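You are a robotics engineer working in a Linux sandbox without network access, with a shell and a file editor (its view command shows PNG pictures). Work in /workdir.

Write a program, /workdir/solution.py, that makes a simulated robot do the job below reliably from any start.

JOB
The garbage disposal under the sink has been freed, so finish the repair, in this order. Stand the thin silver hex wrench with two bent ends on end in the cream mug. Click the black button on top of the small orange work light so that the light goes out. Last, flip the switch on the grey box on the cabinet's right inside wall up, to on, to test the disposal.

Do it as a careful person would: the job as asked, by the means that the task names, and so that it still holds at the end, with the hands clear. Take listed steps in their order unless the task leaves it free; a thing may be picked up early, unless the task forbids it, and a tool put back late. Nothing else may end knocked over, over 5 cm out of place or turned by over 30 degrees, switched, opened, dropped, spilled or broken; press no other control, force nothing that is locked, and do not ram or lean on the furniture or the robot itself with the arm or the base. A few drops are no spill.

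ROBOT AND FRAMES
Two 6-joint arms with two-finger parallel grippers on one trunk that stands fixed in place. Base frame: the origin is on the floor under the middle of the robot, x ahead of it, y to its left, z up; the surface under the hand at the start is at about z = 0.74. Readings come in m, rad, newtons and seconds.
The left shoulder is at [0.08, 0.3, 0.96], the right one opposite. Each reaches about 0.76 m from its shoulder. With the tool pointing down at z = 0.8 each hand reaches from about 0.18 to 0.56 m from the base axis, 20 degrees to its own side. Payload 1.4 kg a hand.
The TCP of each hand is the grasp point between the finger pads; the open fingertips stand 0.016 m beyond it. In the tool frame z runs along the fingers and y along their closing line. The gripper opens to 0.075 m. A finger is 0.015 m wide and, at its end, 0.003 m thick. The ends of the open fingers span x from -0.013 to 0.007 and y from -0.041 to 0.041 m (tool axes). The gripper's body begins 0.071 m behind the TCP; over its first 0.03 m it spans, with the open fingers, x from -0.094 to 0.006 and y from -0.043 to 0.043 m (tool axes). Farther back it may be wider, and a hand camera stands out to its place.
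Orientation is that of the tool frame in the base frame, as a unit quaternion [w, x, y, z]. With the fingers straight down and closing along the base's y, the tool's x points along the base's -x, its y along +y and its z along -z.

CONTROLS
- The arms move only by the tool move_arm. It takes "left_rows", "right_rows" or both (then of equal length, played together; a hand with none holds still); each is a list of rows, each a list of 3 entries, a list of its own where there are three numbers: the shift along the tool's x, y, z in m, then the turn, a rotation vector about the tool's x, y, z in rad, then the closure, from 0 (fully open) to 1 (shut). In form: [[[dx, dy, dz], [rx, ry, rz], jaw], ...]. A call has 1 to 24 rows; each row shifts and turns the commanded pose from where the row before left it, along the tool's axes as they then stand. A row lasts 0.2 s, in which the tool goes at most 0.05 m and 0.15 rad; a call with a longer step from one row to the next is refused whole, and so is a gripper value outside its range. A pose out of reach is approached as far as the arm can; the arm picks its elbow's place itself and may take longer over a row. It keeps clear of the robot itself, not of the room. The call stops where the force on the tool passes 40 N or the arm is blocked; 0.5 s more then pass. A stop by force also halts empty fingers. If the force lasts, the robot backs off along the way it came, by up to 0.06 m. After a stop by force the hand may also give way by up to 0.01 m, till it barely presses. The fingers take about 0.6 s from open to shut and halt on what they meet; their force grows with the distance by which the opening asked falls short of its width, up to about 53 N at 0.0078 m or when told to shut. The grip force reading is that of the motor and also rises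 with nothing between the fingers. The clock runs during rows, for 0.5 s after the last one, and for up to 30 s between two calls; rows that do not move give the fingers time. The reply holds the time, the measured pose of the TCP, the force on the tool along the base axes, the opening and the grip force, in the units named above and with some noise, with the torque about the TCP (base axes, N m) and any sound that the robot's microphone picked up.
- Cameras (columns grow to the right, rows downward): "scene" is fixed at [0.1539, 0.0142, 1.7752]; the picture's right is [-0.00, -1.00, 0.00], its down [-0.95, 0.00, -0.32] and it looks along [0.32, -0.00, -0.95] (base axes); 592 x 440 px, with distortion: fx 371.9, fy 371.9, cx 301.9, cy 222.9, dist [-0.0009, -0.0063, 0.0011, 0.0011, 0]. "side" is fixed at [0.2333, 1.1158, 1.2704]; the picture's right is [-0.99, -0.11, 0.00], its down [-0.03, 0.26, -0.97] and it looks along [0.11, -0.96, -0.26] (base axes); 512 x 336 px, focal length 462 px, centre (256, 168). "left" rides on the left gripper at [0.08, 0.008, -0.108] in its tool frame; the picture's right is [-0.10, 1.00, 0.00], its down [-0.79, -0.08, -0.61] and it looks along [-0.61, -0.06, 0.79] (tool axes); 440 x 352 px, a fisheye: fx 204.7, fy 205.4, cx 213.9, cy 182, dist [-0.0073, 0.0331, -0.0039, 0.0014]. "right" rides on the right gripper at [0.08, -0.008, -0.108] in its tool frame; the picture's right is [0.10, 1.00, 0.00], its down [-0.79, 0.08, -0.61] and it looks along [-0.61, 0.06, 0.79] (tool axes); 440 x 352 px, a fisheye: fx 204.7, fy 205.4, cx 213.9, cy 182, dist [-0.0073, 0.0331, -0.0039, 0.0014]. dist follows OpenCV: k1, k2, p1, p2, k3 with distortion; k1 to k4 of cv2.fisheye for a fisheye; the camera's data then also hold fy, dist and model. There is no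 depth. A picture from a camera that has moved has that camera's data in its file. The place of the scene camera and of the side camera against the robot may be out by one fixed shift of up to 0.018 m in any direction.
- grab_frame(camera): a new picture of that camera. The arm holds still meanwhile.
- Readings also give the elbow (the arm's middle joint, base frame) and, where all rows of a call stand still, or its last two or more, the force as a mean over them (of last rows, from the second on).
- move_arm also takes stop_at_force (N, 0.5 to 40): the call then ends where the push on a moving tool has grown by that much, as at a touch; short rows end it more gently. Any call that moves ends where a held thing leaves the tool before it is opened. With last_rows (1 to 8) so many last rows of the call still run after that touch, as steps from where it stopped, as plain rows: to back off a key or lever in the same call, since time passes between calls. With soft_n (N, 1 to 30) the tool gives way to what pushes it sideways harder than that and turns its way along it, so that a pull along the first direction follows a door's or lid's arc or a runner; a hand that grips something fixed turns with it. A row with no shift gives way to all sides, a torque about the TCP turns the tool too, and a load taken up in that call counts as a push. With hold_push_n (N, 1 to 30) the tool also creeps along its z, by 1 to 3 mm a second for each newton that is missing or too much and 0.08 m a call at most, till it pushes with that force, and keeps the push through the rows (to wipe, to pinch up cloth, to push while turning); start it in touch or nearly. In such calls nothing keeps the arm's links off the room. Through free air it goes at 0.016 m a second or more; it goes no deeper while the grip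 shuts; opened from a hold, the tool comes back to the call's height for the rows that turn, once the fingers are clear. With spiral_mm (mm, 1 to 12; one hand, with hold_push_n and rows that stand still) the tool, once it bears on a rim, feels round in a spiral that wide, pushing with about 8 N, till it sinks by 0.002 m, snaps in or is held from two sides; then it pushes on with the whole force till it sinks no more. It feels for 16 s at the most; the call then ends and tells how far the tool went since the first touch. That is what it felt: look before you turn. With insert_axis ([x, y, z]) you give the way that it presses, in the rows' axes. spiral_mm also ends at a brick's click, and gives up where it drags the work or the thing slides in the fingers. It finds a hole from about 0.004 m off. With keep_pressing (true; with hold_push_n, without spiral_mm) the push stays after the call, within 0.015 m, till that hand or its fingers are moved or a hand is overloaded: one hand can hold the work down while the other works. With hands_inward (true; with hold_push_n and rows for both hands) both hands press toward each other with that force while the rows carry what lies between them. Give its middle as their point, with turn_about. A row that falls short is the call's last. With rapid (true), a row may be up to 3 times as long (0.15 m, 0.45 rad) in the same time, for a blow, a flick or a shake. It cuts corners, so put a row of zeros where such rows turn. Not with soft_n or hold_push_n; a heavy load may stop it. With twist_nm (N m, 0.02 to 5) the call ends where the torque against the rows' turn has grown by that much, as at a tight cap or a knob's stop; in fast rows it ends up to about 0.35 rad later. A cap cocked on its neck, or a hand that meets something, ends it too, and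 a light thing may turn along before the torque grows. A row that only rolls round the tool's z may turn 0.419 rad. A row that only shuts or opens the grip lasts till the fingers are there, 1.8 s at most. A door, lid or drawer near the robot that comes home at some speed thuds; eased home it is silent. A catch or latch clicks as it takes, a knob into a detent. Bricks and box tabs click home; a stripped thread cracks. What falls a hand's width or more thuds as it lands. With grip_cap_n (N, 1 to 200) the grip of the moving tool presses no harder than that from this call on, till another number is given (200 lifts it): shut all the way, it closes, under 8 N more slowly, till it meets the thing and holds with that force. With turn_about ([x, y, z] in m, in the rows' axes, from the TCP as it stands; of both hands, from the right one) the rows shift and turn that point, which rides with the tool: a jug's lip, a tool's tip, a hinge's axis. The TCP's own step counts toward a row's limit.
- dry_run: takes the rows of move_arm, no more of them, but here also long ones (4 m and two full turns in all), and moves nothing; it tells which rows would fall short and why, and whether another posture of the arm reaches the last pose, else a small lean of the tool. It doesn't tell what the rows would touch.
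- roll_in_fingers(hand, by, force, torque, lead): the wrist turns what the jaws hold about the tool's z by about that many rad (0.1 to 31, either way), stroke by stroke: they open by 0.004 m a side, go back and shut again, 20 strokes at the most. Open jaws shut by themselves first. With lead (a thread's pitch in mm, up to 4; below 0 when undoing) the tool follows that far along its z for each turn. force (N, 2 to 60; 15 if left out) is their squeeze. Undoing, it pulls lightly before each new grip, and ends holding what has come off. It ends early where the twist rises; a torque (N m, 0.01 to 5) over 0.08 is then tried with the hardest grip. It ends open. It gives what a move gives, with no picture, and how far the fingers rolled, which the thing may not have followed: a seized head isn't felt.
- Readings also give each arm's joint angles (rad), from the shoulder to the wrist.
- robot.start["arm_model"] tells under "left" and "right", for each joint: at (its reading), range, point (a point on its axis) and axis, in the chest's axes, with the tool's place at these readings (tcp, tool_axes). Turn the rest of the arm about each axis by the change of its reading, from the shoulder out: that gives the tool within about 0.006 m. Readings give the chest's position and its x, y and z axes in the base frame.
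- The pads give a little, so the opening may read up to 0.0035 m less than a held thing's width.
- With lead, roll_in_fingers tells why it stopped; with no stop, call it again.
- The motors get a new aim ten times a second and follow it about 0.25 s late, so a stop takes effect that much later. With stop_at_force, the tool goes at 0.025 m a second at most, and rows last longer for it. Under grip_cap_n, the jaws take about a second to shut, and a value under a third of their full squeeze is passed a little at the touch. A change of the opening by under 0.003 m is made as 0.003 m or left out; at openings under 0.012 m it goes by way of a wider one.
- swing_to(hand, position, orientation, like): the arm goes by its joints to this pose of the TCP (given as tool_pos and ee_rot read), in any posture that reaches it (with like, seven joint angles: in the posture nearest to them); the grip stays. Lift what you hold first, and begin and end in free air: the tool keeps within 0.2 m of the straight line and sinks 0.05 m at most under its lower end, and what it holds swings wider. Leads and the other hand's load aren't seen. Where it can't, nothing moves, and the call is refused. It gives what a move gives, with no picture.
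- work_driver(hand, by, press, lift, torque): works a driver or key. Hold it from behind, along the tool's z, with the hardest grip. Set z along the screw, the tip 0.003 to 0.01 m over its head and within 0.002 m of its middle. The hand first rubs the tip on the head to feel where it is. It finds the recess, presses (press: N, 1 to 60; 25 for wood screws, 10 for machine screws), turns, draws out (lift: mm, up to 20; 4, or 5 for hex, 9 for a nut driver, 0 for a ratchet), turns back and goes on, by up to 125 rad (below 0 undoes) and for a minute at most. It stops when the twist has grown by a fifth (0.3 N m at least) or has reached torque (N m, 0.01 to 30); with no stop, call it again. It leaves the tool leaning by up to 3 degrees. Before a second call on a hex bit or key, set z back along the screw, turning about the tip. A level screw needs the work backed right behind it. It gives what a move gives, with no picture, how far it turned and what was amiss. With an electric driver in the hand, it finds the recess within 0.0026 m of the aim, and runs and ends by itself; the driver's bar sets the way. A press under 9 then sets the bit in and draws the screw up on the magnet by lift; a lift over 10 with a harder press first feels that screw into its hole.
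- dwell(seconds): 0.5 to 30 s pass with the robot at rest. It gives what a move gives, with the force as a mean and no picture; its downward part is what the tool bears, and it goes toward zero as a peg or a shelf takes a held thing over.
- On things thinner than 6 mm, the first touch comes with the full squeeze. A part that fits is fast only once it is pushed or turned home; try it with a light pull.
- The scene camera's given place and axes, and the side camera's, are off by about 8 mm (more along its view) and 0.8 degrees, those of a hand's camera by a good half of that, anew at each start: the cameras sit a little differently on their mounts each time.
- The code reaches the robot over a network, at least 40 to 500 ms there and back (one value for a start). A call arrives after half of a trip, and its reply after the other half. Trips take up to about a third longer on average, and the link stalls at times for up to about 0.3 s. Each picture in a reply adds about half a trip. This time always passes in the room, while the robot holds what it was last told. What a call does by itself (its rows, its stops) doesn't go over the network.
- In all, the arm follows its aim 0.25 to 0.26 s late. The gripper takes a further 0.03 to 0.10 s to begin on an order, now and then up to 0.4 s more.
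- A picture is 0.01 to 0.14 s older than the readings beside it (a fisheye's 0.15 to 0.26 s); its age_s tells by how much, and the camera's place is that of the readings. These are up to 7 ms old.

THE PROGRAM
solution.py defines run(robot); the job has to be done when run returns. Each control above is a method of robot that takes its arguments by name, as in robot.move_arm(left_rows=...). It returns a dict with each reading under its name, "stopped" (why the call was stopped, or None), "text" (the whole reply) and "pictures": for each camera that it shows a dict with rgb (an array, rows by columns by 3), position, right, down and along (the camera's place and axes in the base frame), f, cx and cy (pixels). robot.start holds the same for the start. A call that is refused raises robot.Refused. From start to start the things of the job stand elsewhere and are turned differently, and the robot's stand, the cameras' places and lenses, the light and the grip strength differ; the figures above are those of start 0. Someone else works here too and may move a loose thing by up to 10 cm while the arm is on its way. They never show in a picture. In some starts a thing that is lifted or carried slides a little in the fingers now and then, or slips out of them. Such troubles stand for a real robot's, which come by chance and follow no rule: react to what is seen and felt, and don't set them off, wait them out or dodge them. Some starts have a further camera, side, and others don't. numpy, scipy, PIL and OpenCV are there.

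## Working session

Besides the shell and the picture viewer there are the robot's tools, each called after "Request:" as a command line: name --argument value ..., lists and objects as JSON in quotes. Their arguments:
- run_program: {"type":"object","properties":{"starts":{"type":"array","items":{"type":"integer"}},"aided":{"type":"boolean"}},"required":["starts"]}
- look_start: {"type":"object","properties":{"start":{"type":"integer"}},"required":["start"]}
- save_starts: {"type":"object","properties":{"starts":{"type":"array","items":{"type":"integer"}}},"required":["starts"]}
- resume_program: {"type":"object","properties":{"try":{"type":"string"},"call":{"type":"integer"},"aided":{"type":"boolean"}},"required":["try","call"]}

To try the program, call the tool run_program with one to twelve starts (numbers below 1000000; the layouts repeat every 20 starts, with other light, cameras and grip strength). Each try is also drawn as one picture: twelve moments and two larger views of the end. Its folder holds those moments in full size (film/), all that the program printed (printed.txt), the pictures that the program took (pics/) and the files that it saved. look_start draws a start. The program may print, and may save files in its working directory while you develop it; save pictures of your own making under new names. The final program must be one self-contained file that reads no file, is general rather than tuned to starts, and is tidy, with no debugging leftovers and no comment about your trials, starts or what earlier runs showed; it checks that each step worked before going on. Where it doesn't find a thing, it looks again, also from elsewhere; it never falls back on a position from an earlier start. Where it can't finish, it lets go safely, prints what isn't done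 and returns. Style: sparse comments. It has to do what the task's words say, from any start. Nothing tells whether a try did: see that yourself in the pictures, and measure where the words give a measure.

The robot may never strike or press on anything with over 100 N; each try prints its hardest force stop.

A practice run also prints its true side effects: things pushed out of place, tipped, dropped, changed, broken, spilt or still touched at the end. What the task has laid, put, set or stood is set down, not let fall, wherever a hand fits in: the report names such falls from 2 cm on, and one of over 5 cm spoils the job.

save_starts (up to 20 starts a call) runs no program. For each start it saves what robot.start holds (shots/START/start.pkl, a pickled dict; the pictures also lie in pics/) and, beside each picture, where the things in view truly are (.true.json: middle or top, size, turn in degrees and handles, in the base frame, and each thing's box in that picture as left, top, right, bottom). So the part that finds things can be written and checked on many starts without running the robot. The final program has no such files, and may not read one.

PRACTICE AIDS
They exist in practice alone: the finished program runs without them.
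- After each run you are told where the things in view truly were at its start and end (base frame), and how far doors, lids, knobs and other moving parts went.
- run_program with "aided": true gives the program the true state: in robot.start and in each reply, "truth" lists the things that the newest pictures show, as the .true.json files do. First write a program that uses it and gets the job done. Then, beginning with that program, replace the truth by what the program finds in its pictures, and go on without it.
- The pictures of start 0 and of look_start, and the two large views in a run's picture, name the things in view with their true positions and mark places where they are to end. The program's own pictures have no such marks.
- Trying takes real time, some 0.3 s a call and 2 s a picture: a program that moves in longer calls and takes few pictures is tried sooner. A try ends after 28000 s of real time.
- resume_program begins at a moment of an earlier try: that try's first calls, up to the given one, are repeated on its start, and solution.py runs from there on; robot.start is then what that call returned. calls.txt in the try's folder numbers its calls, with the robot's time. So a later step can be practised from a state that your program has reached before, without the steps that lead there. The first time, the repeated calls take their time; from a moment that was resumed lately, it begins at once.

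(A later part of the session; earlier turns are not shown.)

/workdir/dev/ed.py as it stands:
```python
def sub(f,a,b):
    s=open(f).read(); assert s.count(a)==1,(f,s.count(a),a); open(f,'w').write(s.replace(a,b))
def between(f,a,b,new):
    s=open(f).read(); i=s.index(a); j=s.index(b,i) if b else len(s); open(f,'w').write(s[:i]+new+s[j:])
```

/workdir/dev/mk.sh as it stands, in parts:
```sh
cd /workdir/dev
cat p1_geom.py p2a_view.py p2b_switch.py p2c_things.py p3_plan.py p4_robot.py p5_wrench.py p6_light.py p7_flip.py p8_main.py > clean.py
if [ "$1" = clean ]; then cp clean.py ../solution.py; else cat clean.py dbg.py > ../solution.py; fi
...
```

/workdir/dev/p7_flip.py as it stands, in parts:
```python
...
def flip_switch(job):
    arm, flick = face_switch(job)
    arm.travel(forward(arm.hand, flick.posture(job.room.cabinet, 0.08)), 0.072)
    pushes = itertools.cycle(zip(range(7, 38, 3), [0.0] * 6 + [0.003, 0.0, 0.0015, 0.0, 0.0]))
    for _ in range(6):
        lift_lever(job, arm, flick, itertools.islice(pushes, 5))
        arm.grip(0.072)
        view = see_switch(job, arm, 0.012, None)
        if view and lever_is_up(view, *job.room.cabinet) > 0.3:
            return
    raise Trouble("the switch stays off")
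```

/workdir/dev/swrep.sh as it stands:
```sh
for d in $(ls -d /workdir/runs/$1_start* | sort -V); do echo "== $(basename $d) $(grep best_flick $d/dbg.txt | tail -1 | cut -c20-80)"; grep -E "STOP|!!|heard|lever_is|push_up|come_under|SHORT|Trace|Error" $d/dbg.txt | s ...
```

Request:
run_program --starts '[102,112,116,117,103,105,107,108,111,113,114,115]' --aided true

```text
start 102: the program ran to its end; ended at 77 s after 35 calls; force stops 1, the hardest at 40 N; side effects: none; picture: runs/026_start102/film.png
truly, at the start (base frame, m): offset hex wrench middle [0.38, -0.022, 0.743], turned -166.0 degrees; mug middle [0.364, -0.269, 0.787], turned 165.0 degrees; work light button middle [0.418, 0.2, 0.825], slid to -0.0 (shut 0.0, open 0.003); disposal switch middle [0.767, -0.089, 1.034], turned to -25.0 degrees (shut -25.0, open 25.0); work light middle [0.418, 0.2, 0.781], turned -90.0 degrees; radish end middle [0.523, -0.275, 0.75], turned -5.0 degrees; adjustable spanner middle [0.47, 0.43, 0.748], turned -90.0 degrees; radish end middle [0.535, -0.32, 0.751], turned 25.0 degrees; radish end middle [0.535, -0.23, 0.751], turned -35.0 degrees; water pump pliers middle [0.533, 0.129, 0.748], turned -82.0 degrees; carrot end middle [0.553, -0.117, 0.755], turned -90.0 degrees; tongs middle [0.635, -0.326, 0.755], turned -90.0 degrees; scrap bowl middle [0.553, -0.1, 0.774], turned -90.0 degrees; carrot end middle [0.538, -0.091, 0.755], turned -10.0 degrees; flat screwdriver middle [0.633, 0.16, 0.755], turned -96.0 degrees; carrot end middle [0.568, -0.092, 0.755], turned -50.0 degrees
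truly, at the end (base frame, m): offset hex wrench middle [0.38, -0.022, 0.743], turned -166.0 degrees; mug middle [0.364, -0.269, 0.787], turned 165.0 degrees; work light button middle [0.418, 0.2, 0.825], slid to -0.0 (shut 0.0, open 0.003); disposal switch middle [0.767, -0.089, 1.046], turned to 25.0 degrees (shut -25.0, open 25.0); adjustable spanner middle [0.47, 0.43, 0.748], turned -90.0 degrees; sponge middle [0.5, 0.605, 0.756]; scrubbing brush middle [0.522, -0.59, 0.782], turned -5.0 degrees; work light middle [0.418, 0.2, 0.781], turned -90.0 degrees
truly, parts that move: work light button slides from 0 (shut) to 3 (open) mm: -0 at the start, -0 to -0 on the way, -0 at the end; disposal switch turns from -25 (shut) to 25 (open) degrees: -25 at the start, -25 to 25 on the way, 25 at the end; right cabinet door turns from 0 (shut) to 178 (open) degrees: 177 at the start, 177 to 177 on the way, 177 at the end; tank temperature dial turns from -70 (shut) to 70 (open) degrees: 0 at the start, 0 to 0 on the way, 0 at the end

start 112: the program ran to its end; ended at 69 s after 34 calls; force stops 1, the hardest at 40 N; side effects: none; picture: runs/026_start112/film.png
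truly, at the start (base frame, m): offset hex wrench middle [0.293, 0.01, 0.743], turned -141.0 degrees; mug middle [0.27, -0.146, 0.787], turned -163.0 degrees; work light button middle [0.385, 0.199, 0.825], slid to -0.0 (shut 0.0, open 0.003); disposal switch middle [0.767, -0.039, 1.034], turned to -25.0 degrees (shut -25.0, open 25.0); work light middle [0.385, 0.199, 0.781], turned -90.0 degrees; radish end middle [0.49, -0.276, 0.75], turned -5.0 degrees; radish end middle [0.502, -0.321, 0.751], turned 25.0 degrees; radish end middle [0.502, -0.231, 0.751], turned -35.0 degrees; adjustable spanner middle [0.47, 0.48, 0.748], turned -90.0 degrees; water pump pliers middle [0.5, 0.128, 0.748], turned -82.0 degrees; tongs middle [0.603, -0.327, 0.755], turned -90.0 degrees; carrot end middle [0.52, -0.118, 0.755], turned -90.0 degrees; scrap bowl middle [0.52, -0.101, 0.774], turned -90.0 degrees; carrot end middle [0.505, -0.092, 0.755], turned -10.0 degrees; flat screwdriver middle [0.6, 0.159, 0.755], turned -96.0 degrees; carrot end middle [0.535, -0.093, 0.755], turned -50.0 degrees
truly, at the end (base frame, m): offset hex wrench middle [0.293, 0.01, 0.743], turned -141.0 degrees; mug middle [0.27, -0.146, 0.787], turned -163.0 degrees; work light button middle [0.385, 0.199, 0.825], slid to -0.0 (shut 0.0, open 0.003); disposal switch middle [0.767, -0.039, 1.046], turned to 25.0 degrees (shut -25.0, open 25.0); adjustable spanner middle [0.47, 0.48, 0.748], turned -90.0 degrees; scrubbing brush middle [0.522, -0.54, 0.782], turned -5.0 degrees; work light middle [0.385, 0.199, 0.781], turned -90.0 degrees; radish end middle [0.502, -0.321, 0.751], turned 25.0 degrees; sponge middle [0.5, 0.655, 0.756]; radish end middle [0.49, -0.276, 0.75], turned -5.0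 degrees
truly, parts that move: work light button slides from 0 (shut) to 3 (open) mm: -0 at the start, -0 to -0 on the way, -0 at the end; disposal switch turns from -25 (shut) to 25 (open) degrees: -25 at the start, -25 to 25 on the way, 25 at the end; right cabinet door turns from 0 (shut) to 178 (open) degrees: 177 at the start, 177 to 177 on the way, 177 at the end; tank temperature dial turns from -70 (shut) to 70 (open) degrees: 0 at the start, 0 to 0 on the way, 0 at the end

start 116: the program ran to its end; ended at 77 s after 35 calls; force stops 0; side effects: none; picture: runs/026_start116/film.png
truly, at the start (base frame, m): offset hex wrench middle [0.51, 0.006, 0.743], turned 150.0 degrees; mug middle [0.29, -0.175, 0.787], turned -67.0 degrees; work light button middle [0.611, 0.096, 0.825], slid to -0.0 (shut 0.0, open 0.003); disposal switch middle [0.762, -0.464, 1.034], turned to -25.0 degrees (shut -25.0, open 25.0); radish end middle [0.39, -0.291, 0.751], turned -80.0 degrees; radish end middle [0.349, -0.314, 0.75], turned -50.0 degrees; radish end middle [0.326, -0.354, 0.751], turned -20.0 degrees; carrot end middle [0.482, -0.223, 0.755], turned -135.0 degrees; scrap bowl middle [0.494, -0.211, 0.774], turned -135.0 degrees; tongs middle [0.393, -0.43, 0.755], turned -135.0 degrees; carrot end middle [0.49, -0.195, 0.755], turned -55.0 degrees; carrot end middle [0.511, -0.216, 0.755], turned -95.0 degrees; work light middle [0.611, 0.096, 0.781], turned -135.0 degrees; right cabinet door middle [0.48, -0.59, 1.047], turned to 177.0 degrees (shut 0.0, open 178.0); scrubbing brush middle [0.235, -0.644, 0.782], turned -50.0 degrees; water pump pliers middle [0.642, -0.035, 0.748], turned -127.0 degrees
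truly, at the end (base frame, m): offset hex wrench middle [0.51, 0.006, 0.743], turned 150.0 degrees; mug middle [0.29, -0.175, 0.787], turned -67.0 degrees; work light button middle [0.611, 0.096, 0.825], slid to -0.0 (shut 0.0, open 0.003); disposal switch middle [0.762, -0.464, 1.046], turned to 25.0 degrees (shut -25.0, open 25.0); right cabinet door middle [0.48, -0.59, 1.047], turned to 177.0 degrees (shut 0.0, open 178.0); scrubbing brush middle [0.235, -0.644, 0.782], turned -50.0 degrees; radish end middle [0.326, -0.354, 0.751], turned -20.0 degrees; tongs middle [0.393, -0.43, 0.755], turned -135.0 degrees; radish end middle [0.349, -0.314, 0.75], turned -50.0 degrees; radish end middle [0.39, -0.291, 0.751], turned -80.0 degrees
truly, parts that move: work light button slides from 0 (shut) to 3 (open) mm: -0 at the start, -0 to -0 on the way, -0 at the end; disposal switch turns from -25 (shut) to 25 (open) degrees: -25 at the start, -25 to 25 on the way, 25 at the end; right cabinet door turns from 0 (shut) to 178 (open) degrees: 177 at the start, 177 to 177 on the way, 177 at the end; tank temperature dial turns from -70 (shut) to 70 (open) degrees: 0 at the start, 0 to 0 on the way, 0 at the end

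start 117: the program ran to its end; ended at 84 s after 42 calls; force stops 0; side effects: none; picture: runs/026_start117/film.png
truly, at the start (base frame, m): offset hex wrench middle [0.316, 0.095, 0.743], turned 26.0 degrees; mug middle [0.276, -0.15, 0.787], turned 132.0 degrees; work light button middle [0.385, 0.242, 0.825], slid to -0.0 (shut 0.0, open 0.003); disposal switch middle [0.767, 0.011, 1.034], turned to -25.0 degrees (shut -25.0, open 25.0); work light middle [0.385, 0.242, 0.781], turned -90.0 degrees; radish end middle [0.502, -0.278, 0.751], turned 25.0 degrees; radish end middle [0.49, -0.233, 0.75], turned -5.0 degrees; water pump pliers middle [0.5, 0.171, 0.748], turned -82.0 degrees; radish end middle [0.502, -0.188, 0.751], turned -35.0 degrees; scrubbing brush middle [0.522, -0.49, 0.782], turned -5.0 degrees; tongs middle [0.603, -0.284, 0.755], turned -90.0 degrees; flat screwdriver middle [0.6, 0.202, 0.755], turned -96.0 degrees; adjustable spanner middle [0.47, 0.53, 0.748], turned -90.0 degrees; carrot end middle [0.52, -0.075, 0.755], turned -90.0 degrees; scrap bowl middle [0.52, -0.058, 0.774], turned -90.0 degrees; carrot end middle [0.505, -0.049, 0.755], turned -10.0 degrees
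truly, at the end (base frame, m): offset hex wrench middle [0.316, 0.095, 0.743], turned 26.0 degrees; mug middle [0.276, -0.15, 0.787], turned 132.0 degrees; work light button middle [0.385, 0.242, 0.825], slid to -0.0 (shut 0.0, open 0.003); disposal switch middle [0.767, 0.011, 1.046], turned to 25.0 degrees (shut -25.0, open 25.0); work light middle [0.385, 0.242, 0.781], turned -90.0 degrees; adjustable spanner middle [0.47, 0.53, 0.748], turned -90.0 degrees; scrubbing brush middle [0.522, -0.49, 0.782], turned -5.0 degrees
truly, parts that move: work light button slides from 0 (shut) to 3 (open) mm: -0 at the start, -0 to -0 on the way, -0 at the end; disposal switch turns from -25 (shut) to 25 (open) degrees: -25 at the start, -25 to 25 on the way, 25 at the end; right cabinet door turns from 0 (shut) to 178 (open) degrees: 177 at the start, 177 to 177 on the way, 177 at the end; tank temperature dial turns from -70 (shut) to 70 (open) degrees: 0 at the start, 0 to 0 on the way, 0 at the end

start 103: the program ran to its end; ended at 74 s after 34 calls; force stops 1, the hardest at 40 N; side effects: none; picture: runs/026_start103/film.png
truly, at the start (base frame, m): offset hex wrench middle [0.343, 0.034, 0.743], turned 96.0 degrees; mug middle [0.262, -0.186, 0.787], turned 48.0 degrees; work light button middle [0.385, 0.141, 0.825], slid to -0.0 (shut 0.0, open 0.003); disposal switch middle [0.767, -0.089, 1.034], turned to -25.0 degrees (shut -25.0, open 25.0); radish end middle [0.49, -0.334, 0.75], turned -5.0 degrees; radish end middle [0.502, -0.289, 0.751], turned -35.0 degrees; radish end middle [0.502, -0.379, 0.751], turned 25.0 degrees; work light middle [0.385, 0.141, 0.781], turned -90.0 degrees; adjustable spanner middle [0.47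, 0.43, 0.748], turned -90.0 degrees; carrot end middle [0.52, -0.176, 0.755], turned -90.0 degrees; scrap bowl middle [0.52, -0.159, 0.774], turned -90.0 degrees; carrot end middle [0.505, -0.15, 0.755], turned -10.0 degrees; carrot end middle [0.535, -0.151, 0.755], turned -50.0 degrees; tongs middle [0.603, -0.385, 0.755], turned -90.0 degrees; water pump pliers middle [0.5, 0.07, 0.748], turned -82.0 degrees; flat screwdriver middle [0.6, 0.101, 0.755], turned -96.0 degrees
truly, at the end (base frame, m): offset hex wrench middle [0.343, 0.034, 0.743], turned 96.0 degrees; mug middle [0.262, -0.186, 0.787], turned 48.0 degrees; work light button middle [0.385, 0.141, 0.825], slid to -0.0 (shut 0.0, open 0.003); disposal switch middle [0.767, -0.089, 1.046], turned to 25.0 degrees (shut -25.0, open 25.0); adjustable spanner middle [0.47, 0.43, 0.748], turned -90.0 degrees; scrubbing brush middle [0.522, -0.59, 0.782], turned -5.0 degrees; radish end middle [0.502, -0.379, 0.751], turned 25.0 degrees; radish end middle [0.49, -0.334, 0.75], turned -5.0 degrees; sponge middle [0.5, 0.605, 0.756]; radish end middle [0.502, -0.289, 0.751], turned -35.0 degrees; right cabinet door middle [0.657, -0.378, 1.047], turned to 177.0 degrees (shut 0.0, open 178.0); work light middle [0.385, 0.141, 0.781], turned -90.0 degrees
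truly, parts that move: work light button slides from 0 (shut) to 3 (open) mm: -0 at the start, -0 to -0 on the way, -0 at the end; disposal switch turns from -25 (shut) to 25 (open) degrees: -25 at the start, -25 to 25 on the way, 25 at the end; right cabinet door turns from 0 (shut) to 178 (open) degrees: 177 at the start, 177 to 177 on the way, 177 at the end; tank temperature dial turns from -70 (shut) to 70 (open) degrees: 0 at the start, 0 to 0 on the way, 0 at the end

start 105: the program ran to its end; ended at 76 s after 34 calls; force stops 1, the hardest at 40 N; side effects: none; picture: runs/026_start105/film.png
truly, at the start (base frame, m): offset hex wrench middle [0.345, 0.192, 0.743], turned 52.0 degrees; mug middle [0.403, -0.083, 0.787], turned 162.0 degrees; work light button middle [0.435, 0.312, 0.825], slid to -0.0 (shut 0.0, open 0.003); disposal switch middle [0.817, 0.061, 1.034], turned to -25.0 degrees (shut -25.0, open 25.0); work light middle [0.435, 0.312, 0.781], turned -90.0 degrees; water pump pliers middle [0.55, 0.241, 0.748], turned -82.0 degrees; radish end middle [0.552, -0.208, 0.751], turned 25.0 degrees; radish end middle [0.54, -0.163, 0.75], turned -5.0 degrees; scrubbing brush middle [0.572, -0.44, 0.782], turned -5.0 degrees; radish end middle [0.552, -0.118, 0.751], turned -35.0 degrees; flat screwdriver middle [0.65, 0.272, 0.755], turned -96.0 degrees; tongs middle [0.653, -0.214, 0.755], turned -90.0 degrees; adjustable spanner middle [0.52, 0.58, 0.748], turned -90.0 degrees; carrot end middle [0.555, 0.021, 0.755], turned -10.0 degrees; right cabinet door middle [0.707, -0.228, 1.047], turned to 177.0 degrees (shut 0.0, open 178.0); scrap bowl middle [0.57, 0.012, 0.774], turned -90.0 degrees
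truly, at the end (base frame, m): offset hex wrench middle [0.345, 0.192, 0.743], turned 52.0 degrees; mug middle [0.403, -0.083, 0.787], turned 162.0 degrees; work light button middle [0.435, 0.312, 0.825], slid to -0.0 (shut 0.0, open 0.003); disposal switch middle [0.817, 0.061, 1.046], turned to 25.0 degrees (shut -25.0, open 25.0); work light middle [0.435, 0.312, 0.781], turned -90.0 degrees; scrubbing brush middle [0.572, -0.44, 0.782], turned -5.0 degrees; adjustable spanner middle [0.52, 0.58, 0.748], turned -90.0 degrees
truly, parts that move: work light button slides from 0 (shut) to 3 (open) mm: -0 at the start, -0 to -0 on the way, -0 at the end; disposal switch turns from -25 (shut) to 25 (open) degrees: -25 at the start, -25 to 25 on the way, 25 at the end; right cabinet door turns from 0 (shut) to 178 (open) degrees: 177 at the start, 177 to 177 on the way, 177 at the end

start 107: the program ran to its end; ended at 70 s after 35 calls; force stops 0; side effects: none; picture: runs/026_start107/film.png
truly, at the start (base frame, m): offset hex wrench middle [0.362, 0.195, 0.743], turned 152.0 degrees; mug middle [0.356, -0.116, 0.787], turned 65.0 degrees; work light button middle [0.385, 0.31, 0.825], slid to -0.0 (shut 0.0, open 0.003); disposal switch middle [0.767, -0.039, 1.034], turned to -25.0 degrees (shut -25.0, open 25.0); work light middle [0.385, 0.31, 0.781], turned -90.0 degrees; water pump pliers middle [0.5, 0.239, 0.748], turned -82.0 degrees; radish end middle [0.502, -0.21, 0.751], turned 25.0 degrees; radish end middle [0.49, -0.165, 0.75], turned -5.0 degrees; adjustable spanner middle [0.47, 0.48, 0.748], turned -90.0 degrees; flat screwdriver middle [0.6, 0.27, 0.755], turned -96.0 degrees; radish end middle [0.502,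 -0.12, 0.751], turned -35.0 degrees; tongs middle [0.603, -0.216, 0.755], turned -90.0 degrees; scrubbing brush middle [0.522, -0.54, 0.782], turned -5.0 degrees; right cabinet door middle [0.657, -0.328, 1.047], turned to 177.0 degrees (shut 0.0, open 178.0); carrot end middle [0.505, 0.019, 0.755], turned -10.0 degrees; scrap bowl middle [0.52, 0.01, 0.774], turned -90.0 degrees
truly, at the end (base frame, m): offset hex wrench middle [0.362, 0.195, 0.743], turned 152.0 degrees; mug middle [0.356, -0.116, 0.787], turned 65.0 degrees; work light button middle [0.385, 0.31, 0.825], slid to -0.0 (shut 0.0, open 0.003); disposal switch middle [0.767, -0.039, 1.046], turned to 25.0 degrees (shut -25.0, open 25.0); work light middle [0.385, 0.31, 0.781], turned -90.0 degrees; adjustable spanner middle [0.47, 0.48, 0.748], turned -90.0 degrees; scrubbing brush middle [0.522, -0.54, 0.782], turned -5.0 degrees; sponge middle [0.5, 0.655, 0.756]; water pump pliers middle [0.5, 0.239, 0.748], turned -82.0 degrees
truly, parts that move: work light button slides from 0 (shut) to 3 (open) mm: -0 at the start, -0 to -0 on the way, -0 at the end; disposal switch turns from -25 (shut) to 25 (open) degrees: -25 at the start, -25 to 25 on the way, 25 at the end; right cabinet door turns from 0 (shut) to 178 (open) degrees: 177 at the start, 177 to 177 on the way, 177 at the end; tank temperature dial turns from -70 (shut) to 70 (open) degrees: 0 at the start, 0 to 0 on the way, 0 at the end

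start 108: the program ran to its end; ended at 68 s after 34 calls; force stops 0; side effects: none; picture: runs/026_start108/film.png
truly, at the start (base frame, m): offset hex wrench middle [0.316, -0.013, 0.743], turned -180.0 degrees; mug middle [0.364, -0.142, 0.787], turned 63.0 degrees; work light button middle [0.413, 0.2, 0.825], slid to -0.0 (shut 0.0, open 0.003); disposal switch middle [0.767, -0.089, 1.034], turned to -25.0 degrees (shut -25.0, open 25.0); work light middle [0.413, 0.2, 0.781], turned -90.0 degrees; radish end middle [0.518, -0.275, 0.75], turned -5.0 degrees; radish end middle [0.53, -0.32, 0.751], turned 25.0 degrees; adjustable spanner middle [0.47, 0.43, 0.748], turned -90.0 degrees; radish end middle [0.53, -0.23, 0.751], turned -35.0 degrees; water pump pliers middle [0.528, 0.129, 0.748], turned -82.0 degrees; tongs middle [0.63, -0.326, 0.755], turned -90.0 degrees; carrot end middle [0.548, -0.117, 0.755], turned -90.0 degrees; scrap bowl middle [0.548, -0.1, 0.774], turned -90.0 degrees; carrot end middle [0.533, -0.091, 0.755], turned -10.0 degrees; flat screwdriver middle [0.628, 0.16, 0.755], turned -96.0 degrees; carrot end middle [0.563, -0.092, 0.755], turned -50.0 degrees
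truly, at the end (base frame, m): offset hex wrench middle [0.316, -0.013, 0.743], turned -180.0 degrees; mug middle [0.364, -0.142, 0.787], turned 63.0 degrees; work light button middle [0.413, 0.2, 0.825], slid to -0.0 (shut 0.0, open 0.003); disposal switch middle [0.767, -0.089, 1.046], turned to 25.0 degrees (shut -25.0, open 25.0); adjustable spanner middle [0.47, 0.43, 0.748], turned -90.0 degrees; scrubbing brush middle [0.522, -0.59, 0.782], turned -5.0 degrees; sponge middle [0.5, 0.605, 0.756]; work light middle [0.413, 0.2, 0.781], turned -90.0 degrees; right cabinet door middle [0.657, -0.378, 1.047], turned to 177.0 degrees (shut 0.0, open 178.0); radish end middle [0.53, -0.32, 0.751], turned 25.0 degrees
truly, parts that move: work light button slides from 0 (shut) to 3 (open) mm: -0 at the start, -0 to -0 on the way, -0 at the end; disposal switch turns from -25 (shut) to 25 (open) degrees: -25 at the start, -25 to 25 on the way, 25 at the end; right cabinet door turns from 0 (shut) to 178 (open) degrees: 177 at the start, 177 to 177 on the way, 177 at the end

start 111: the program ran to its end; ended at 68 s after 34 calls; force stops 0; side effects: none; picture: runs/026_start111/film.png
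truly, at the start (base frame, m): offset hex wrench middle [0.283, 0.12, 0.743], turned 174.0 degrees; mug middle [0.326, -0.061, 0.787], turned -113.0 degrees; work light button middle [0.374, 0.2, 0.825], slid to -0.0 (shut 0.0, open 0.003); disposal switch middle [0.717, -0.089, 1.034], turned to -25.0 degrees (shut -25.0, open 25.0); work light middle [0.374, 0.2, 0.781], turned -90.0 degrees; radish end middle [0.479, -0.275, 0.75], turned -5.0 degrees; radish end middle [0.491, -0.32, 0.751], turned 25.0 degrees; radish end middle [0.491, -0.23, 0.751], turned -35.0 degrees; adjustable spanner middle [0.42, 0.43, 0.748], turned -90.0 degrees; water pump pliers middle [0.489, 0.129, 0.748], turned -82.0 degrees; tongs middle [0.591, -0.326, 0.755], turned -90.0 degrees; carrot end middle [0.509, -0.117, 0.755], turned -90.0 degrees; scrap bowl middle [0.509, -0.1, 0.774], turned -90.0 degrees; carrot end middle [0.494, -0.091, 0.755], turned -10.0 degrees; flat screwdriver middle [0.589, 0.16, 0.755], turned -96.0 degrees; carrot end middle [0.524, -0.092, 0.755], turned -50.0 degrees
truly, at the end (base frame, m): offset hex wrench middle [0.283, 0.12, 0.743], turned 174.0 degrees; mug middle [0.326, -0.061, 0.787], turned -113.0 degrees; work light button middle [0.374, 0.2, 0.825], slid to -0.0 (shut 0.0, open 0.003); disposal switch middle [0.717, -0.089, 1.046], turned to 25.0 degrees (shut -25.0, open 25.0); adjustable spanner middle [0.42, 0.43, 0.748], turned -90.0 degrees; scrubbing brush middle [0.472, -0.59, 0.782], turned -5.0 degrees; sponge middle [0.45, 0.605, 0.756]; right cabinet door middle [0.607, -0.378, 1.047], turned to 177.0 degrees (shut 0.0, open 178.0); work light middle [0.374, 0.2, 0.781], turned -90.0 degrees; radish end middle [0.491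, -0.32, 0.751], turned 25.0 degrees; radish end middle [0.479, -0.275, 0.75], turned -5.0 degrees
truly, parts that move: work light button slides from 0 (shut) to 3 (open) mm: -0 at the start, -0 to -0 on the way, -0 at the end; disposal switch turns from -25 (shut) to 25 (open) degrees: -25 at the start, -25 to 25 on the way, 25 at the end; right cabinet door turns from 0 (shut) to 178 (open) degrees: 177 at the start, 177 to 177 on the way, 177 at the end; tank temperature dial turns from -70 (shut) to 70 (open) degrees: 0 at the start, 0 to 0 on the way, 0 at the end

start 113: the program ran to its end; ended at 70 s after 34 calls; force stops 0; side effects: none; picture: runs/026_start113/film.png
truly, at the start (base frame, m): offset hex wrench middle [0.328, -0.045, 0.743], turned -39.0 degrees; mug middle [0.377, -0.28, 0.787], turned -65.0 degrees; work light button middle [0.475, 0.15, 0.825], slid to -0.0 (shut 0.0, open 0.003); disposal switch middle [0.817, -0.139, 1.034], turned to -25.0 degrees (shut -25.0, open 25.0); adjustable spanner middle [0.52, 0.38, 0.748], turned -90.0 degrees; work light middle [0.475, 0.15, 0.781], turned -90.0 degrees; radish end middle [0.58, -0.325, 0.75], turned -5.0 degrees; radish end middle [0.592, -0.28, 0.751], turned -35.0 degrees; radish end middle [0.592, -0.37, 0.751], turned 25.0 degrees; carrot end middle [0.61, -0.167, 0.755], turned -90.0 degrees; scrap bowl middle [0.61, -0.15, 0.774], turned -90.0 degrees; carrot end middle [0.595, -0.141, 0.755], turned -10.0 degrees; carrot end middle [0.625, -0.142, 0.755], turned -50.0 degrees; water pump pliers middle [0.59, 0.079, 0.748], turned -82.0 degrees; sponge middle [0.55, 0.555, 0.756]; tongs middle [0.692, -0.376, 0.755], turned -90.0 degrees
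truly, at the end (base frame, m): offset hex wrench middle [0.328, -0.045, 0.743], turned -39.0 degrees; mug middle [0.377, -0.28, 0.787], turned -65.0 degrees; work light button middle [0.475, 0.15, 0.825], slid to -0.0 (shut 0.0, open 0.003); disposal switch middle [0.817, -0.139, 1.046], turned to 25.0 degrees (shut -25.0, open 25.0); adjustable spanner middle [0.52, 0.38, 0.748], turned -90.0 degrees; sponge middle [0.55, 0.555, 0.756]
truly, parts that move: work light button slides from 0 (shut) to 3 (open) mm: -0 at the start, -0 to -0 on the way, -0 at the end; disposal switch turns from -25 (shut) to 25 (open) degrees: -25 at the start, -25 to 25 on the way, 25 at the end; right cabinet door turns from 0 (shut) to 178 (open) degrees: 177 at the start, 177 to 177 on the way, 177 at the end; tank temperature dial turns from -70 (shut) to 70 (open) degrees: 0 at the start, 0 to 0 on the way, 0 at the end

start 114: the program ran to its end; ended at 64 s after 35 calls; force stops 1, the hardest at 40 N; side effects: none; picture: runs/026_start114/film.png
truly, at the start (base frame, m): offset hex wrench middle [0.373, -0.084, 0.743], turned -83.0 degrees; mug middle [0.568, -0.211, 0.787], turned 109.0 degrees; work light button middle [0.37, 0.104, 0.825], slid to -0.0 (shut 0.0, open 0.003); disposal switch middle [0.818, 0.197, 1.034], turned to -25.0 degrees (shut -25.0, open 25.0); flat screwdriver middle [0.55, 0.228, 0.755], turned -51.0 degrees; adjustable spanner middle [0.24, 0.354, 0.748], turned -45.0 degrees; work light middle [0.37, 0.104, 0.781], turned -45.0 degrees; water pump pliers middle [0.501, 0.135, 0.748], turned -37.0 degrees; sponge middle [0.138, 0.499, 0.756]; carrot end middle [0.661, -0.017, 0.755], turned 35.0 degrees;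 scrap bowl middle [0.677, -0.013, 0.774], turned -45.0 degrees; carrot end middle [0.689, -0.025, 0.755], turned -45.0 degrees; radish end middle [0.757, -0.117, 0.751], turned 10.0 degrees; radish end middle [0.78, -0.158, 0.75], turned 40.0 degrees; carrot end middle [0.682, 0.004, 0.755], turned -5.0 degrees
truly, at the end (base frame, m): offset hex wrench middle [0.373, -0.084, 0.743], turned -83.0 degrees; mug middle [0.568, -0.211, 0.787], turned 109.0 degrees; work light button middle [0.37, 0.104, 0.825], slid to -0.0 (shut 0.0, open 0.003); disposal switch middle [0.818, 0.197, 1.046], turned to 25.0 degrees (shut -25.0, open 25.0); sponge middle [0.138, 0.499, 0.756]; adjustable spanner middle [0.24, 0.354, 0.748], turned -45.0 degrees; dish cloth middle [0.046, 0.68, 0.741], its own corners [[-0.135, 0.682, 0.741], [0.037, 0.505, 0.741], [0.218, 0.676, 0.741], [0.047, 0.854, 0.742]], 100% lying open; green cleaner bottle middle [0.387, 0.818, 0.878], turned -173.0 degrees
truly, parts that move: work light button slides from 0 (shut) to 3 (open) mm: -0 at the start, -0 to -0 on the way, -0 at the end; disposal switch turns from -25 (shut) to 25 (open) degrees: -25 at the start, -25 to 25 on the way, 25 at the end; right cabinet door turns from 0 (shut) to 178 (open) degrees: 177 at the start, 177 to 177 on the way, 177 at the end; tank temperature dial turns from -70 (shut) to 70 (open) degrees: 0 at the start, 0 to 0 on the way, 0 at the end

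start 115: the program ran to its end; ended at 99 s after 47 calls; force stops 1, the hardest at 40 N; side effects: none; picture: runs/026_start115/film.png
truly, at the start (base frame, m): offset hex wrench middle [0.279, 0.23, 0.743], turned -4.0 degrees; mug middle [0.281, -0.102, 0.787], turned -58.0 degrees; work light button middle [0.357, 0.35, 0.825], slid to -0.0 (shut 0.0, open 0.003); disposal switch middle [0.817, 0.061, 1.034], turned to -25.0 degrees (shut -25.0, open 25.0); work light middle [0.357, 0.35, 0.781], turned -90.0 degrees; water pump pliers middle [0.472, 0.279, 0.748], turned -82.0 degrees; radish end middle [0.474, -0.17, 0.751], turned 25.0 degrees; flat screwdriver middle [0.572, 0.31, 0.755], turned -96.0 degrees; radish end middle [0.462, -0.125, 0.75], turned -5.0 degrees; scrubbing brush middle [0.572, -0.44, 0.782], turned -5.0 degrees; tongs middle [0.575, -0.176, 0.755], turned -90.0 degrees; radish end middle [0.474, -0.08, 0.751], turned -35.0 degrees; carrot end middle [0.477, 0.059, 0.755], turned -10.0 degrees; scrap bowl middle [0.492, 0.05, 0.774], turned -90.0 degrees; carrot end middle [0.507, 0.058, 0.755], turned -50.0 degrees; carrot end middle [0.492, 0.033, 0.755], turned -90.0 degrees
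truly, at the end (base frame, m): offset hex wrench middle [0.279, 0.23, 0.743], turned -4.0 degrees; mug middle [0.281, -0.102, 0.787], turned -58.0 degrees; work light button middle [0.357, 0.35, 0.825], slid to -0.0 (shut 0.0, open 0.003); disposal switch middle [0.817, 0.061, 1.046], turned to 25.0 degrees (shut -25.0, open 25.0); work light middle [0.357, 0.35, 0.781], turned -90.0 degrees; water pump pliers middle [0.472, 0.279, 0.748], turned -82.0 degrees; adjustable spanner middle [0.52, 0.58, 0.748], turned -90.0 degrees; scrubbing brush middle [0.572, -0.44, 0.782], turned -5.0 degrees
truly, parts that move: work light button slides from 0 (shut) to 3 (open) mm: -0 at the start, -0 to -0 on the way, -0 at the end; disposal switch turns from -25 (shut) to 25 (open) degrees: -25 at the start, -25 to 25 on the way, 25 at the end; right cabinet door turns from 0 (shut) to 178 (open) degrees: 177 at the start, 177 to 177 on the way, 177 at the end
```

```bash
cd /workdir/dev && bash swrep.sh 026
```

```text
== 026_start102  right z [ 0.948 -0.156  0.276] open 0.000 merit 1.47 0.3s
u 1,0,-11| F40|P 7 -> 1,0,-6|click|P 10 -> -7,1,17|up 0.6056|
== 026_start103  right z [ 0.914 -0.296  0.276] open 0.000 merit 1.75 0.2s
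u -1,0,-10| F40|P 7 -> -2,0,-2|click|P 10 -> -5,2,19|up 0.5562|
== 026_start105  left z [ 0.792 -0.606 -0.07 ] open 0.072 merit 0.42 0.2s
u -3,-1,-11| BL|P 7 -> -5,-1,-2| F40|click|P 10 -> -9,-1,20|up 0.4721|
== 026_start107  right z [ 0.975 -0.074  0.208] open 0.000 merit 0.82 0.2s
u 0,0,-11| BL|P 7 -> -1,0,-6|click|P 10 -> -8,1,18|up 0.6646|
== 026_start108  right z [ 0.906 -0.32   0.276] open 0.000 merit 1.74 0.1s
u 1,0,-10|P 7 -> -2,0,0|click|P 10 -> -5,4,17|up 0.6106|
== 026_start111  left z [ 0.869 -0.356  0.342] open 0.000 merit 1.90 0.2s
u -1,0,-11|P 7 -> -3,-3,-3| BL|click|P 10 -> -5,-2,16|up 0.5400|
== 026_start112  left z [ 0.868 -0.36   0.342] open 0.000 merit 1.86 0.3s
u 0,-1,-12| F40|P 7 -> -1,1,-7| BL|click|P 10 -> -5,1,15|up 0.4985|
== 026_start113  right z [ 0.929 -0.143  0.342] open 0.000 merit 1.37 0.2s
u -1,-1,-11|P 7 -> -3,0,-1| BL|click|P 10 -> -6,0,12|up 0.6056|
== 026_start114  left z [0.915 0.216 0.342] open 0.000 merit 1.79 0.3s
u 1,0,-11| F40|P 7 -> -2,0,-4| BL|click|P 10 -> -8,-1,15|up 0.5532|
== 026_start115  left z [ 0.779 -0.623 -0.07 ] open 0.072 merit -0.04 0.2s
u -7,2,-11| BL|P 7 -> -8,2,0| BL|P 10 -> -10,1,0| BL|P 13 -> -8,1,1| F40|click|P 16 -> -12,0,22|up 0.5371|
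== 026_start116  right z [ 0.584 -0.784  0.208] open 0.000 merit 1.34 0.2s
u -1,0,-10|P 7 -> -2,2,-1|click|P 10 -> -8,1,21|up 0.6065|
== 026_start117  left z [ 0.87  -0.355  0.342] open 0.000 merit 1.88 0.2s
u -2,0,-11|P 7 -> 0,1,-4| BL|P 10 -> 0,-1,-6| BL|click|P 13 -> -4,-1,19|up 0.5372|
```

```bash
cd /workdir/dev && export OMP_NUM_THREADS=1 OPENBLAS_NUM_THREADS=1; python - <<'E'
from ed import *
sub('p7_flip.py','zip(range(7, 38, 3), [0.0] * 6 + [0.003, 0.0, 0.0015, 0.0, 0.0])','zip(range(10, 38, 3), [0.0] * 5 + [0.003, 0.0, 0.0015, 0.0, 0.0])')
E
grep -nE "find_button|best_press|!!" ../runs/024_start130/dbg.txt | head -30; cat t_btn.py; cat p2a_view.py
```

```text
5: 14.9 #2 find_button 0.65 at 670,39,826 off    2.3s
27: 91.8 #8 find_button 0.64 at 670,39,827 off    4.6s
60:177.1 #21 find_button 0.66 at 671,39,827 off    2.4s
64:177.1 -- best_press left z [ 0.753 -0.322 -0.574] 0.0s
66:186.6 #23 find_button hand 0.61 at 681,46,832 off 10,7,5   1.2s
68:190.6 #24 find_button hand 0.20 at 599,89,823 off -82,43,-4   0.8s
69:190.6 !! press_button the work light is not where it was
72:198.2 #26 find_button 0.64 at 671,39,826 off    2.4s
75:198.2 -- best_press left z [ 0.753 -0.322 -0.574] 0.1s
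77:207.7 #29 find_button hand 0.58 at 680,46,832 off 9,7,5   1.2s
79:211.7 #30 find_button hand 0.17 at 600,79,815 off -80,33,-12   1.0s
80:211.7 !! press_button the work light is not where it was
83:219.7 #32 find_button 0.62 at 671,39,827 off    2.2s
86:219.7 -- best_press left z [ 0.753 -0.322 -0.574] 0.1s
88:229.4 #35 find_button hand 0.61 at 681,46,832 off 10,7,5   1.4s
90:233.5 #36 find_button hand 0.17 at 584,90,832 off -97,44,5   1.3s
91:233.5 !! press_button the work light is not where it was
94:241.6 #38 find_button 0.60 at 671,39,827 off    2.1s
97:241.6 -- best_press left z [ 0.753 -0.322 -0.574] 0.1s
99:251.2 #41 find_button hand 0.59 at 680,46,832 off 10,7,5   1.0s
101:255.1 #42 find_button hand 0.19 at 600,80,816 off -81,34,-11   0.9s
102:255.1 !! press_button the work light is not where it was
105:262.8 #44 find_button 0.63 at 671,39,826 off    1.6s
108:262.8 -- best_press left z [ 0.753 -0.322 -0.574] 0.0s
110:271.1 #47 find_button hand 0.60 at 681,46,832 off 10,8,5   0.9s
112:274.8 #48 find_button hand 0.20 at 606,82,813 off -75,36,-14   0.8s
113:274.8 !! press_button the work light is not where it was
116:282.4 #50 find_button 0.62 at 670,39,827 off    1.6s
119:282.4 -- best_press left z [ 0.753 -0.322 -0.574] 0.1s
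121:290.9 #53 find_button hand 0.61 at 679,47,833 off 8,8,6   1.3s
from lib import *
G=globals();loadsrc(G,*ALL)
for run in sorted(glob.glob('/workdir/runs/018*')):
    L=load(os.path.basename(run));o=[];f=[]
    for i,e in enumerate(L):
        if e['name']=='find_button' and e['args'][0]['fisheye']:
            v=views(G,e)[0];p,s=find_button(v,*e['args'][1:]);o.append('%.2f>%.2f(%d)'%(e['out'][1],s,1000*norm(p-e['out'][0])))
            if len(f)<2:
                for d in ([0.16,0,0],[0.05,-0.16,0]): f.append('%.2f'%find_button(v,p+d,0.12)[1])
    print(run[-3:],*o,'false',*f,flush=True)


# ---------------------------------------------------------------- pictures

# Kinds of edge: the weight of any contrast, then of red, green and blue rising toward the inside of an outline.
ANY_EDGE = np.array([1.0, 0, 0, 0])
BRIGHTER = np.array([0, 1.0, 1.0, 1.0]) / 3
DARKER = -BRIGHTER
YELLOWER = np.array([0.4, 0.8, 0.8, -1.6])
REDDER = np.array([0, 0.5, 0, -0.5])
GREENER = np.array([0.4, -1.6, 3.3, -1.7])

# From the logarithms of red, green and blue to brightness, redness and yellowness.
TONES = np.array([[1 / 3, 1, 0.5], [1 / 3, -1, 0.5], [1 / 3, 0, -1]], np.float32)


class View:
    """A picture with its camera."""

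    def __init__(self, picture):
        self.rgb = np.asarray(picture["rgb"], np.uint8)
        self.p = np.array(picture["position"], float)
        u, _, v = np.linalg.svd(np.array([picture["right"], picture["down"], picture["along"]], float).T)
        self.frame = u @ v
        self.focal = np.array([picture["f"], picture.get("fy", picture["f"])])
        self.centre = np.array([picture["cx"], picture["cy"]])
        self.fisheye = picture.get("model") == "fisheye"
        self.dist = np.array(picture.get("dist", np.zeros(5)), float)
        self.log = np.log(self.rgb.astype(np.float32) + 12)
        self.hidden = np.zeros(self.rgb.shape[:2], np.float32)
        self.blur(0.7)

    def blur(self, width):
        smooth = cv2.GaussianBlur(self.log, (0, 0), width) * np.float32(np.hypot(width, 0.7))
        self.slopes = [np.gradient(smooth, axis=axis) for axis in (1, 0)]

    def pix(self, points):
        local = (np.asarray(points, float) - self.p) @ self.frame
        x, y, z, k = local[..., 0], local[..., 1], local[..., 2], self.dist
        if self.fisheye:
            r = np.hypot(x, y) + 1e-12
            angle = np.arctan2(r, z)
            s = np.minimum(angle * angle, 2.5)
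            gain = angle * (1 + s * (k[0] + s * (k[1] + s * (k[2] + s * k[3])))) / r
            x, y = x * gain, y * gain
        else:
            x, y = x / np.maximum(z, 1e-3), y / np.maximum(z, 1e-3)
            s = np.minimum(x * x + y * y, 1.5)
            gain = 1 + s * (k[0] + s * (k[1] + s * k[4]))
            x, y = (x * gain + 2 * k[2] * x * y + k[3] * (s + 2 * x * x),
                    y * gain + 2 * k[3] * x * y + k[2] * (s + 2 * y * y))
        return np.stack([x, y], -1) * self.focal + self.centre

    def inside(self, pixels, margin=2):
        ok = ((pixels >= margin) & (pixels <= np.array(self.rgb.shape[1::-1]) - 1 - margin)).all(-1)
        return ok & (norm(pixels - self.centre) < self.focal[0] * 1.03 - margin) if self.fisheye else ok

    def clear(self, points):
        """Whether these points show in the picture, beside the hand's own fingers."""
        pixels = self.pix(points)
        return self.inside(pixels, 3) & (sample(self.hidden, pixels) < 0.1)

    def hide(self, spheres):
        for pixel, (*centre, radius) in zip(self.pix(spheres[:, :3]), spheres):
            cv2.circle(self.hidden, np.int32(pixel).tolist(), int((radius + 0.012) * self.focal[0] / norm(centre - self.p)), 1, -1)

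    def tones(self, points):
        return sample(self.log, self.pix(points)) @ TONES

    def table_tone(self, centre, radius):
        """The commonest warm colour on the table round a place."""
        points = level(centre, radius, radius / 40, TABLE)
        tones = self.tones(points)[self.clear(points)]
        if not len(tones):
            return np.zeros(3, np.float32)
        few = tones[::len(tones) // 200 + 1]
        near = np.exp(-0.5 * (((few[:, None] - tones) / [0.15, 0.025, 0.035]) ** 2).sum(2))
        warm = np.exp(12 * np.minimum(few[:, 1] + few[:, 2] - np.percentile(few[:, 1] + few[:, 2], 75), 0))
        return np.float32(np.average(tones, 0, near[(near.sum(1) * warm).argmax()]))

    def contrast(self, pixels, kind):
        """How strong an edge of the given kind runs along each stroke of pixels (..., point, xy)."""
        across = normals(pixels)
        dx, dy = (sample(slope, pixels).mean(-2) for slope in self.slopes)
        slope = dx * across[..., :1] + dy * across[..., 1:]
        value = kind[..., 0] * np.sqrt((slope ** 2).mean(-1)) + np.maximum((slope * kind[..., 1:]).sum(-1), 0)
        return value * self.inside(pixels).all(-1)

    def edginess(self, outline, kind=ANY_EDGE, half=0.05):
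        """From 0 to 1 for each stroke of an outline in the room: how clearly it lies on an edge."""
        value = self.contrast(self.pix(outline), kind)
        return value / (value + half)

    def snap(self, place, kind, start, spread, reaches):
        """The parameters that lay the strokes place(parameters) on the edges next to them."""
        x = np.array(start, float)
        for reach in reaches:
            pixels = self.pix(place(x))
            across, offsets = normals(pixels), np.linspace(-reach, reach, 25)[:, None]
            value = self.contrast(pixels + (offsets[..., None] * across)[:, :, None], kind) * np.exp(-0.5 * (offsets / reach) ** 2)
            best, top = value.argmax(0), value.max(0)
            found, weight = pixels[:, 1] + offsets[best] * across, top / (top + 0.05) * (best % 24 > 0)

            def misses(x):
                return np.r_[weight * ((self.pix(place(x)[:, 1]) - found) * across).sum(1), 0.3 * x / spread]
            x = least_squares(misses, x, loss="soft_l1", f_scale=0.25, x_scale=spread, max_nfev=25).x
        return x


def normals(pixels):
    along = pixels[..., -1, :] - pixels[..., 0, :]
    return along[..., ::-1] * [-1, 1] / (norm(along)[..., None] + 1e-9)


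def sample(image, pixels):
    flat = np.asarray(pixels, np.float32).reshape(-1, 2)
    grid = np.resize(flat, (len(flat) // 1024 + 1, 1024, 2))
    values = cv2.remap(image, grid, None, cv2.INTER_LINEAR, borderMode=cv2.BORDER_REPLICATE)
    return values.reshape((-1,) + image.shape[2:])[:len(flat)].reshape(pixels.shape[:-1] + image.shape[2:])


def strokes(corners, length):
    """A line through the corners, cut into strokes of three points."""
    corners = np.asarray(corners, float)
    parts = [np.linspace(a, b, 6 * max(1, round(norm(b - a) / length)) + 1)[1::2] for a, b in zip(corners, corners[1:])]
    return np.concatenate(parts).reshape(-1, 3, corners.shape[1])


def silhouette(view, corners, length):
    """Strokes round a convex body as this camera sees it, with the inside toward their normals."""
    order = cv2.convexHull(np.float32(view.pix(corners)), returnPoints=False)[:, 0]
    return strokes(corners[np.r_[order, order[0]]], length)


def level(centre, radius, step, height, yaw=0.0):
    """A square grid of points on a level plane; rows run along yaw."""
    offsets = np.arange(-round(radius / step), round(radius / step) + 1) * step
    return np.r_[centre[:2], height] + offsets[None, :, None] * heading(yaw) + offsets[:, None, None] * heading(yaw + np.pi / 2)


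def ring(radius, count):
    """Strokes round a level circle, with the inside toward their normals when seen from above."""
    angles = -np.arange(3 * count) * 2 * np.pi / (3 * count)
    return radius * np.c_[np.cos(angles), np.sin(angles), 0 * angles].reshape(count, 3, 3)


def in_parts(score, tries):
    return np.concatenate([score(part) for part in np.array_split(tries, len(tries) // 3000 + 1)])


def peaks(places, values, apart, count):
    """The best few places that lie well apart."""
    found, values = [], values.astype(float)
    while len(found) < count and np.isfinite(values).any():
        found.append(places[values.argmax()])
        values[norm(places[:, :2] - found[-1][:2]) < apart] = -np.inf
    return found


def moved(points, steps):
    """The points turned and shifted by each row of steps (shift, rotation vector)."""
    frames = Rotation.from_rotvec(steps[:, 3:6]).as_matrix()
    flat = points.reshape(-1, 3) @ frames.transpose(0, 2, 1) + steps[:, None, :3]
    return flat.reshape((len(steps),) + points.shape)


def climb(score, start, spread, rounds=16, count=160):
    """The best parameters near start and their score, by a narrowing random search."""
    rng = np.random.default_rng(1)
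    best = np.array(start, float)
    mean, cover = best, np.diag(np.square(spread))
    for _ in range(rounds):
        tries = np.vstack([best, mean, rng.multivariate_normal(mean, cover, count, method="eigh")])
        values = score(tries)
        top = tries[np.argsort(-values)[:count // 8]]
        cover = 0.3 * cover + 0.7 * (top - mean).T @ (top - mean) / len(top)
        best, mean = top[0], top.mean(0)
    return best, values.max()


def shown(view, parts):
    """The strokes of these (strokes, kind) parts that the camera can see, and their kinds."""
    outline = np.concatenate([part for part, _ in parts])
    kind = np.concatenate([np.tile(kind, (len(part), 1)) for part, kind in parts])
    seen = view.clear(outline).all(1)
    return outline[seen], kind[seen]


def fit_body(view, outline_of, p, axes, spread, start):
    """Place, axes and score of a body expected at p, laid on the picture's edges from a first shift and turn."""
    x = np.array(start, float)
    for reaches in ((4, 3), (2, 1.5)):
        outline, kind = outline_of(view, p + x[:3], turn(x[3:]) @ axes)
        if len(outline) < 15:
            return p, axes, 0.0
        outline = (outline - p - x[:3]) @ turn(x[3:])
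        x = view.snap(lambda x: outline @ turn(x[3:]).T + p + x[:3], kind, x, spread, reaches)
    score = view.edginess(moved(outline, x[None]) + p, kind).mean() - 0.004 * ((x / spread) ** 2).sum()
    return p + x[:3], turn(x[3:]) @ axes, score


def best_of(fits):
    return max(fits, key=lambda fit: fit[-1])


def grid(*axes):
    return np.stack(np.meshgrid(*axes, indexing="ij"), -1).reshape(-1, len(axes))


FINGER = strokes([[-0.0396, 0, -0.0371], [-0.0245, 0, -0.0123], [-0.0059, 0, 0.0128], [0.0016, 0, 0.0144],
                  [0.006, 0.0024, 0.0166], [0.006, 0.0077, -0.0111], [0.006, 0.0134, -0.0255],
                  [0.006, 0.0218, -0.0453]], 0.008)


class HandEye:
    """A hand's camera, set true on the outline of the open fingers."""
    SPREAD = np.array([0.003, 0.003, 0.006, 0.008, 0.008, 0.008])

    def __init__(self, picture, p, frame):
        view = View(picture)
        self.p, self.frame = frame.T @ (view.p - p), frame.T @ view.frame
        self.error = np.zeros(6)
        self.shots = []

    def learn(self, picture, opening):
        view = View(picture)
        view.p, view.frame = np.zeros(3), np.eye(3)
        finger = FINGER + [0, opening / 2, 0]
        self.shots.append((view, (np.vstack([finger, finger * [1, -1, 1]]) - self.p) @ self.frame))

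        def score(steps):
            fit = np.mean([v.edginess(moved(outline, steps)).mean(1) for v, outline in self.shots], 0)
            return fit - 0.002 * ((steps / self.SPREAD) ** 2).sum(1)

        across = np.arange(-0.009, 0.0091, 0.001)
        steps = grid(across, across, np.arange(-0.018, 0.0181, 0.003), [0], [0], [0])
        self.error, value = climb(score, steps[score(steps).argmax()], [0.001, 0.001, 0.002] + [0.005] * 3)
        return value

    def view(self, picture, opening):
        """The picture with its camera set true, and the tool pose at which it was taken."""
        view = View(picture)
        frame = view.frame @ self.frame.T
        view.tool = view.p - frame @ self.p, frame
        view.frame = view.frame @ turn(self.error[3:]).T
        view.p = view.p - view.frame @ self.error[:3]
        finger = np.vstack([FINGER.reshape(-1, 3), [[0.006, 0.024, -0.06], [0.006, 0.02, -0.1], [-0.04, 0, -0.1]]])
        shapes = [(finger + [0, opening / 2, 0]) * [1, side, 1] for side in (-1, 1)]
        shapes.append(np.array([[0.006, y, -0.055] for y in np.linspace(-0.06, 0.06, 7)] + [[0.006, 0.06, -0.15], [0.006, -0.06, -0.15]]))
        for shape in shapes:
            cv2.fillPoly(view.hidden, [np.int32(view.pix(shape @ frame.T + view.tool[0]))], 1)
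        view.hidden = cv2.dilate(view.hidden, np.ones((5, 5), np.uint8))
        return view
```

```bash
cd /workdir/dev && export OMP_NUM_THREADS=1 OPENBLAS_NUM_THREADS=1; python sh.py -c 2 -z 60 024_start130:23,24; cp ../pics/o.png ../pics/o1.png;  python sh.py -c 2 024_start130:23,24
```

```text
(no output)
```

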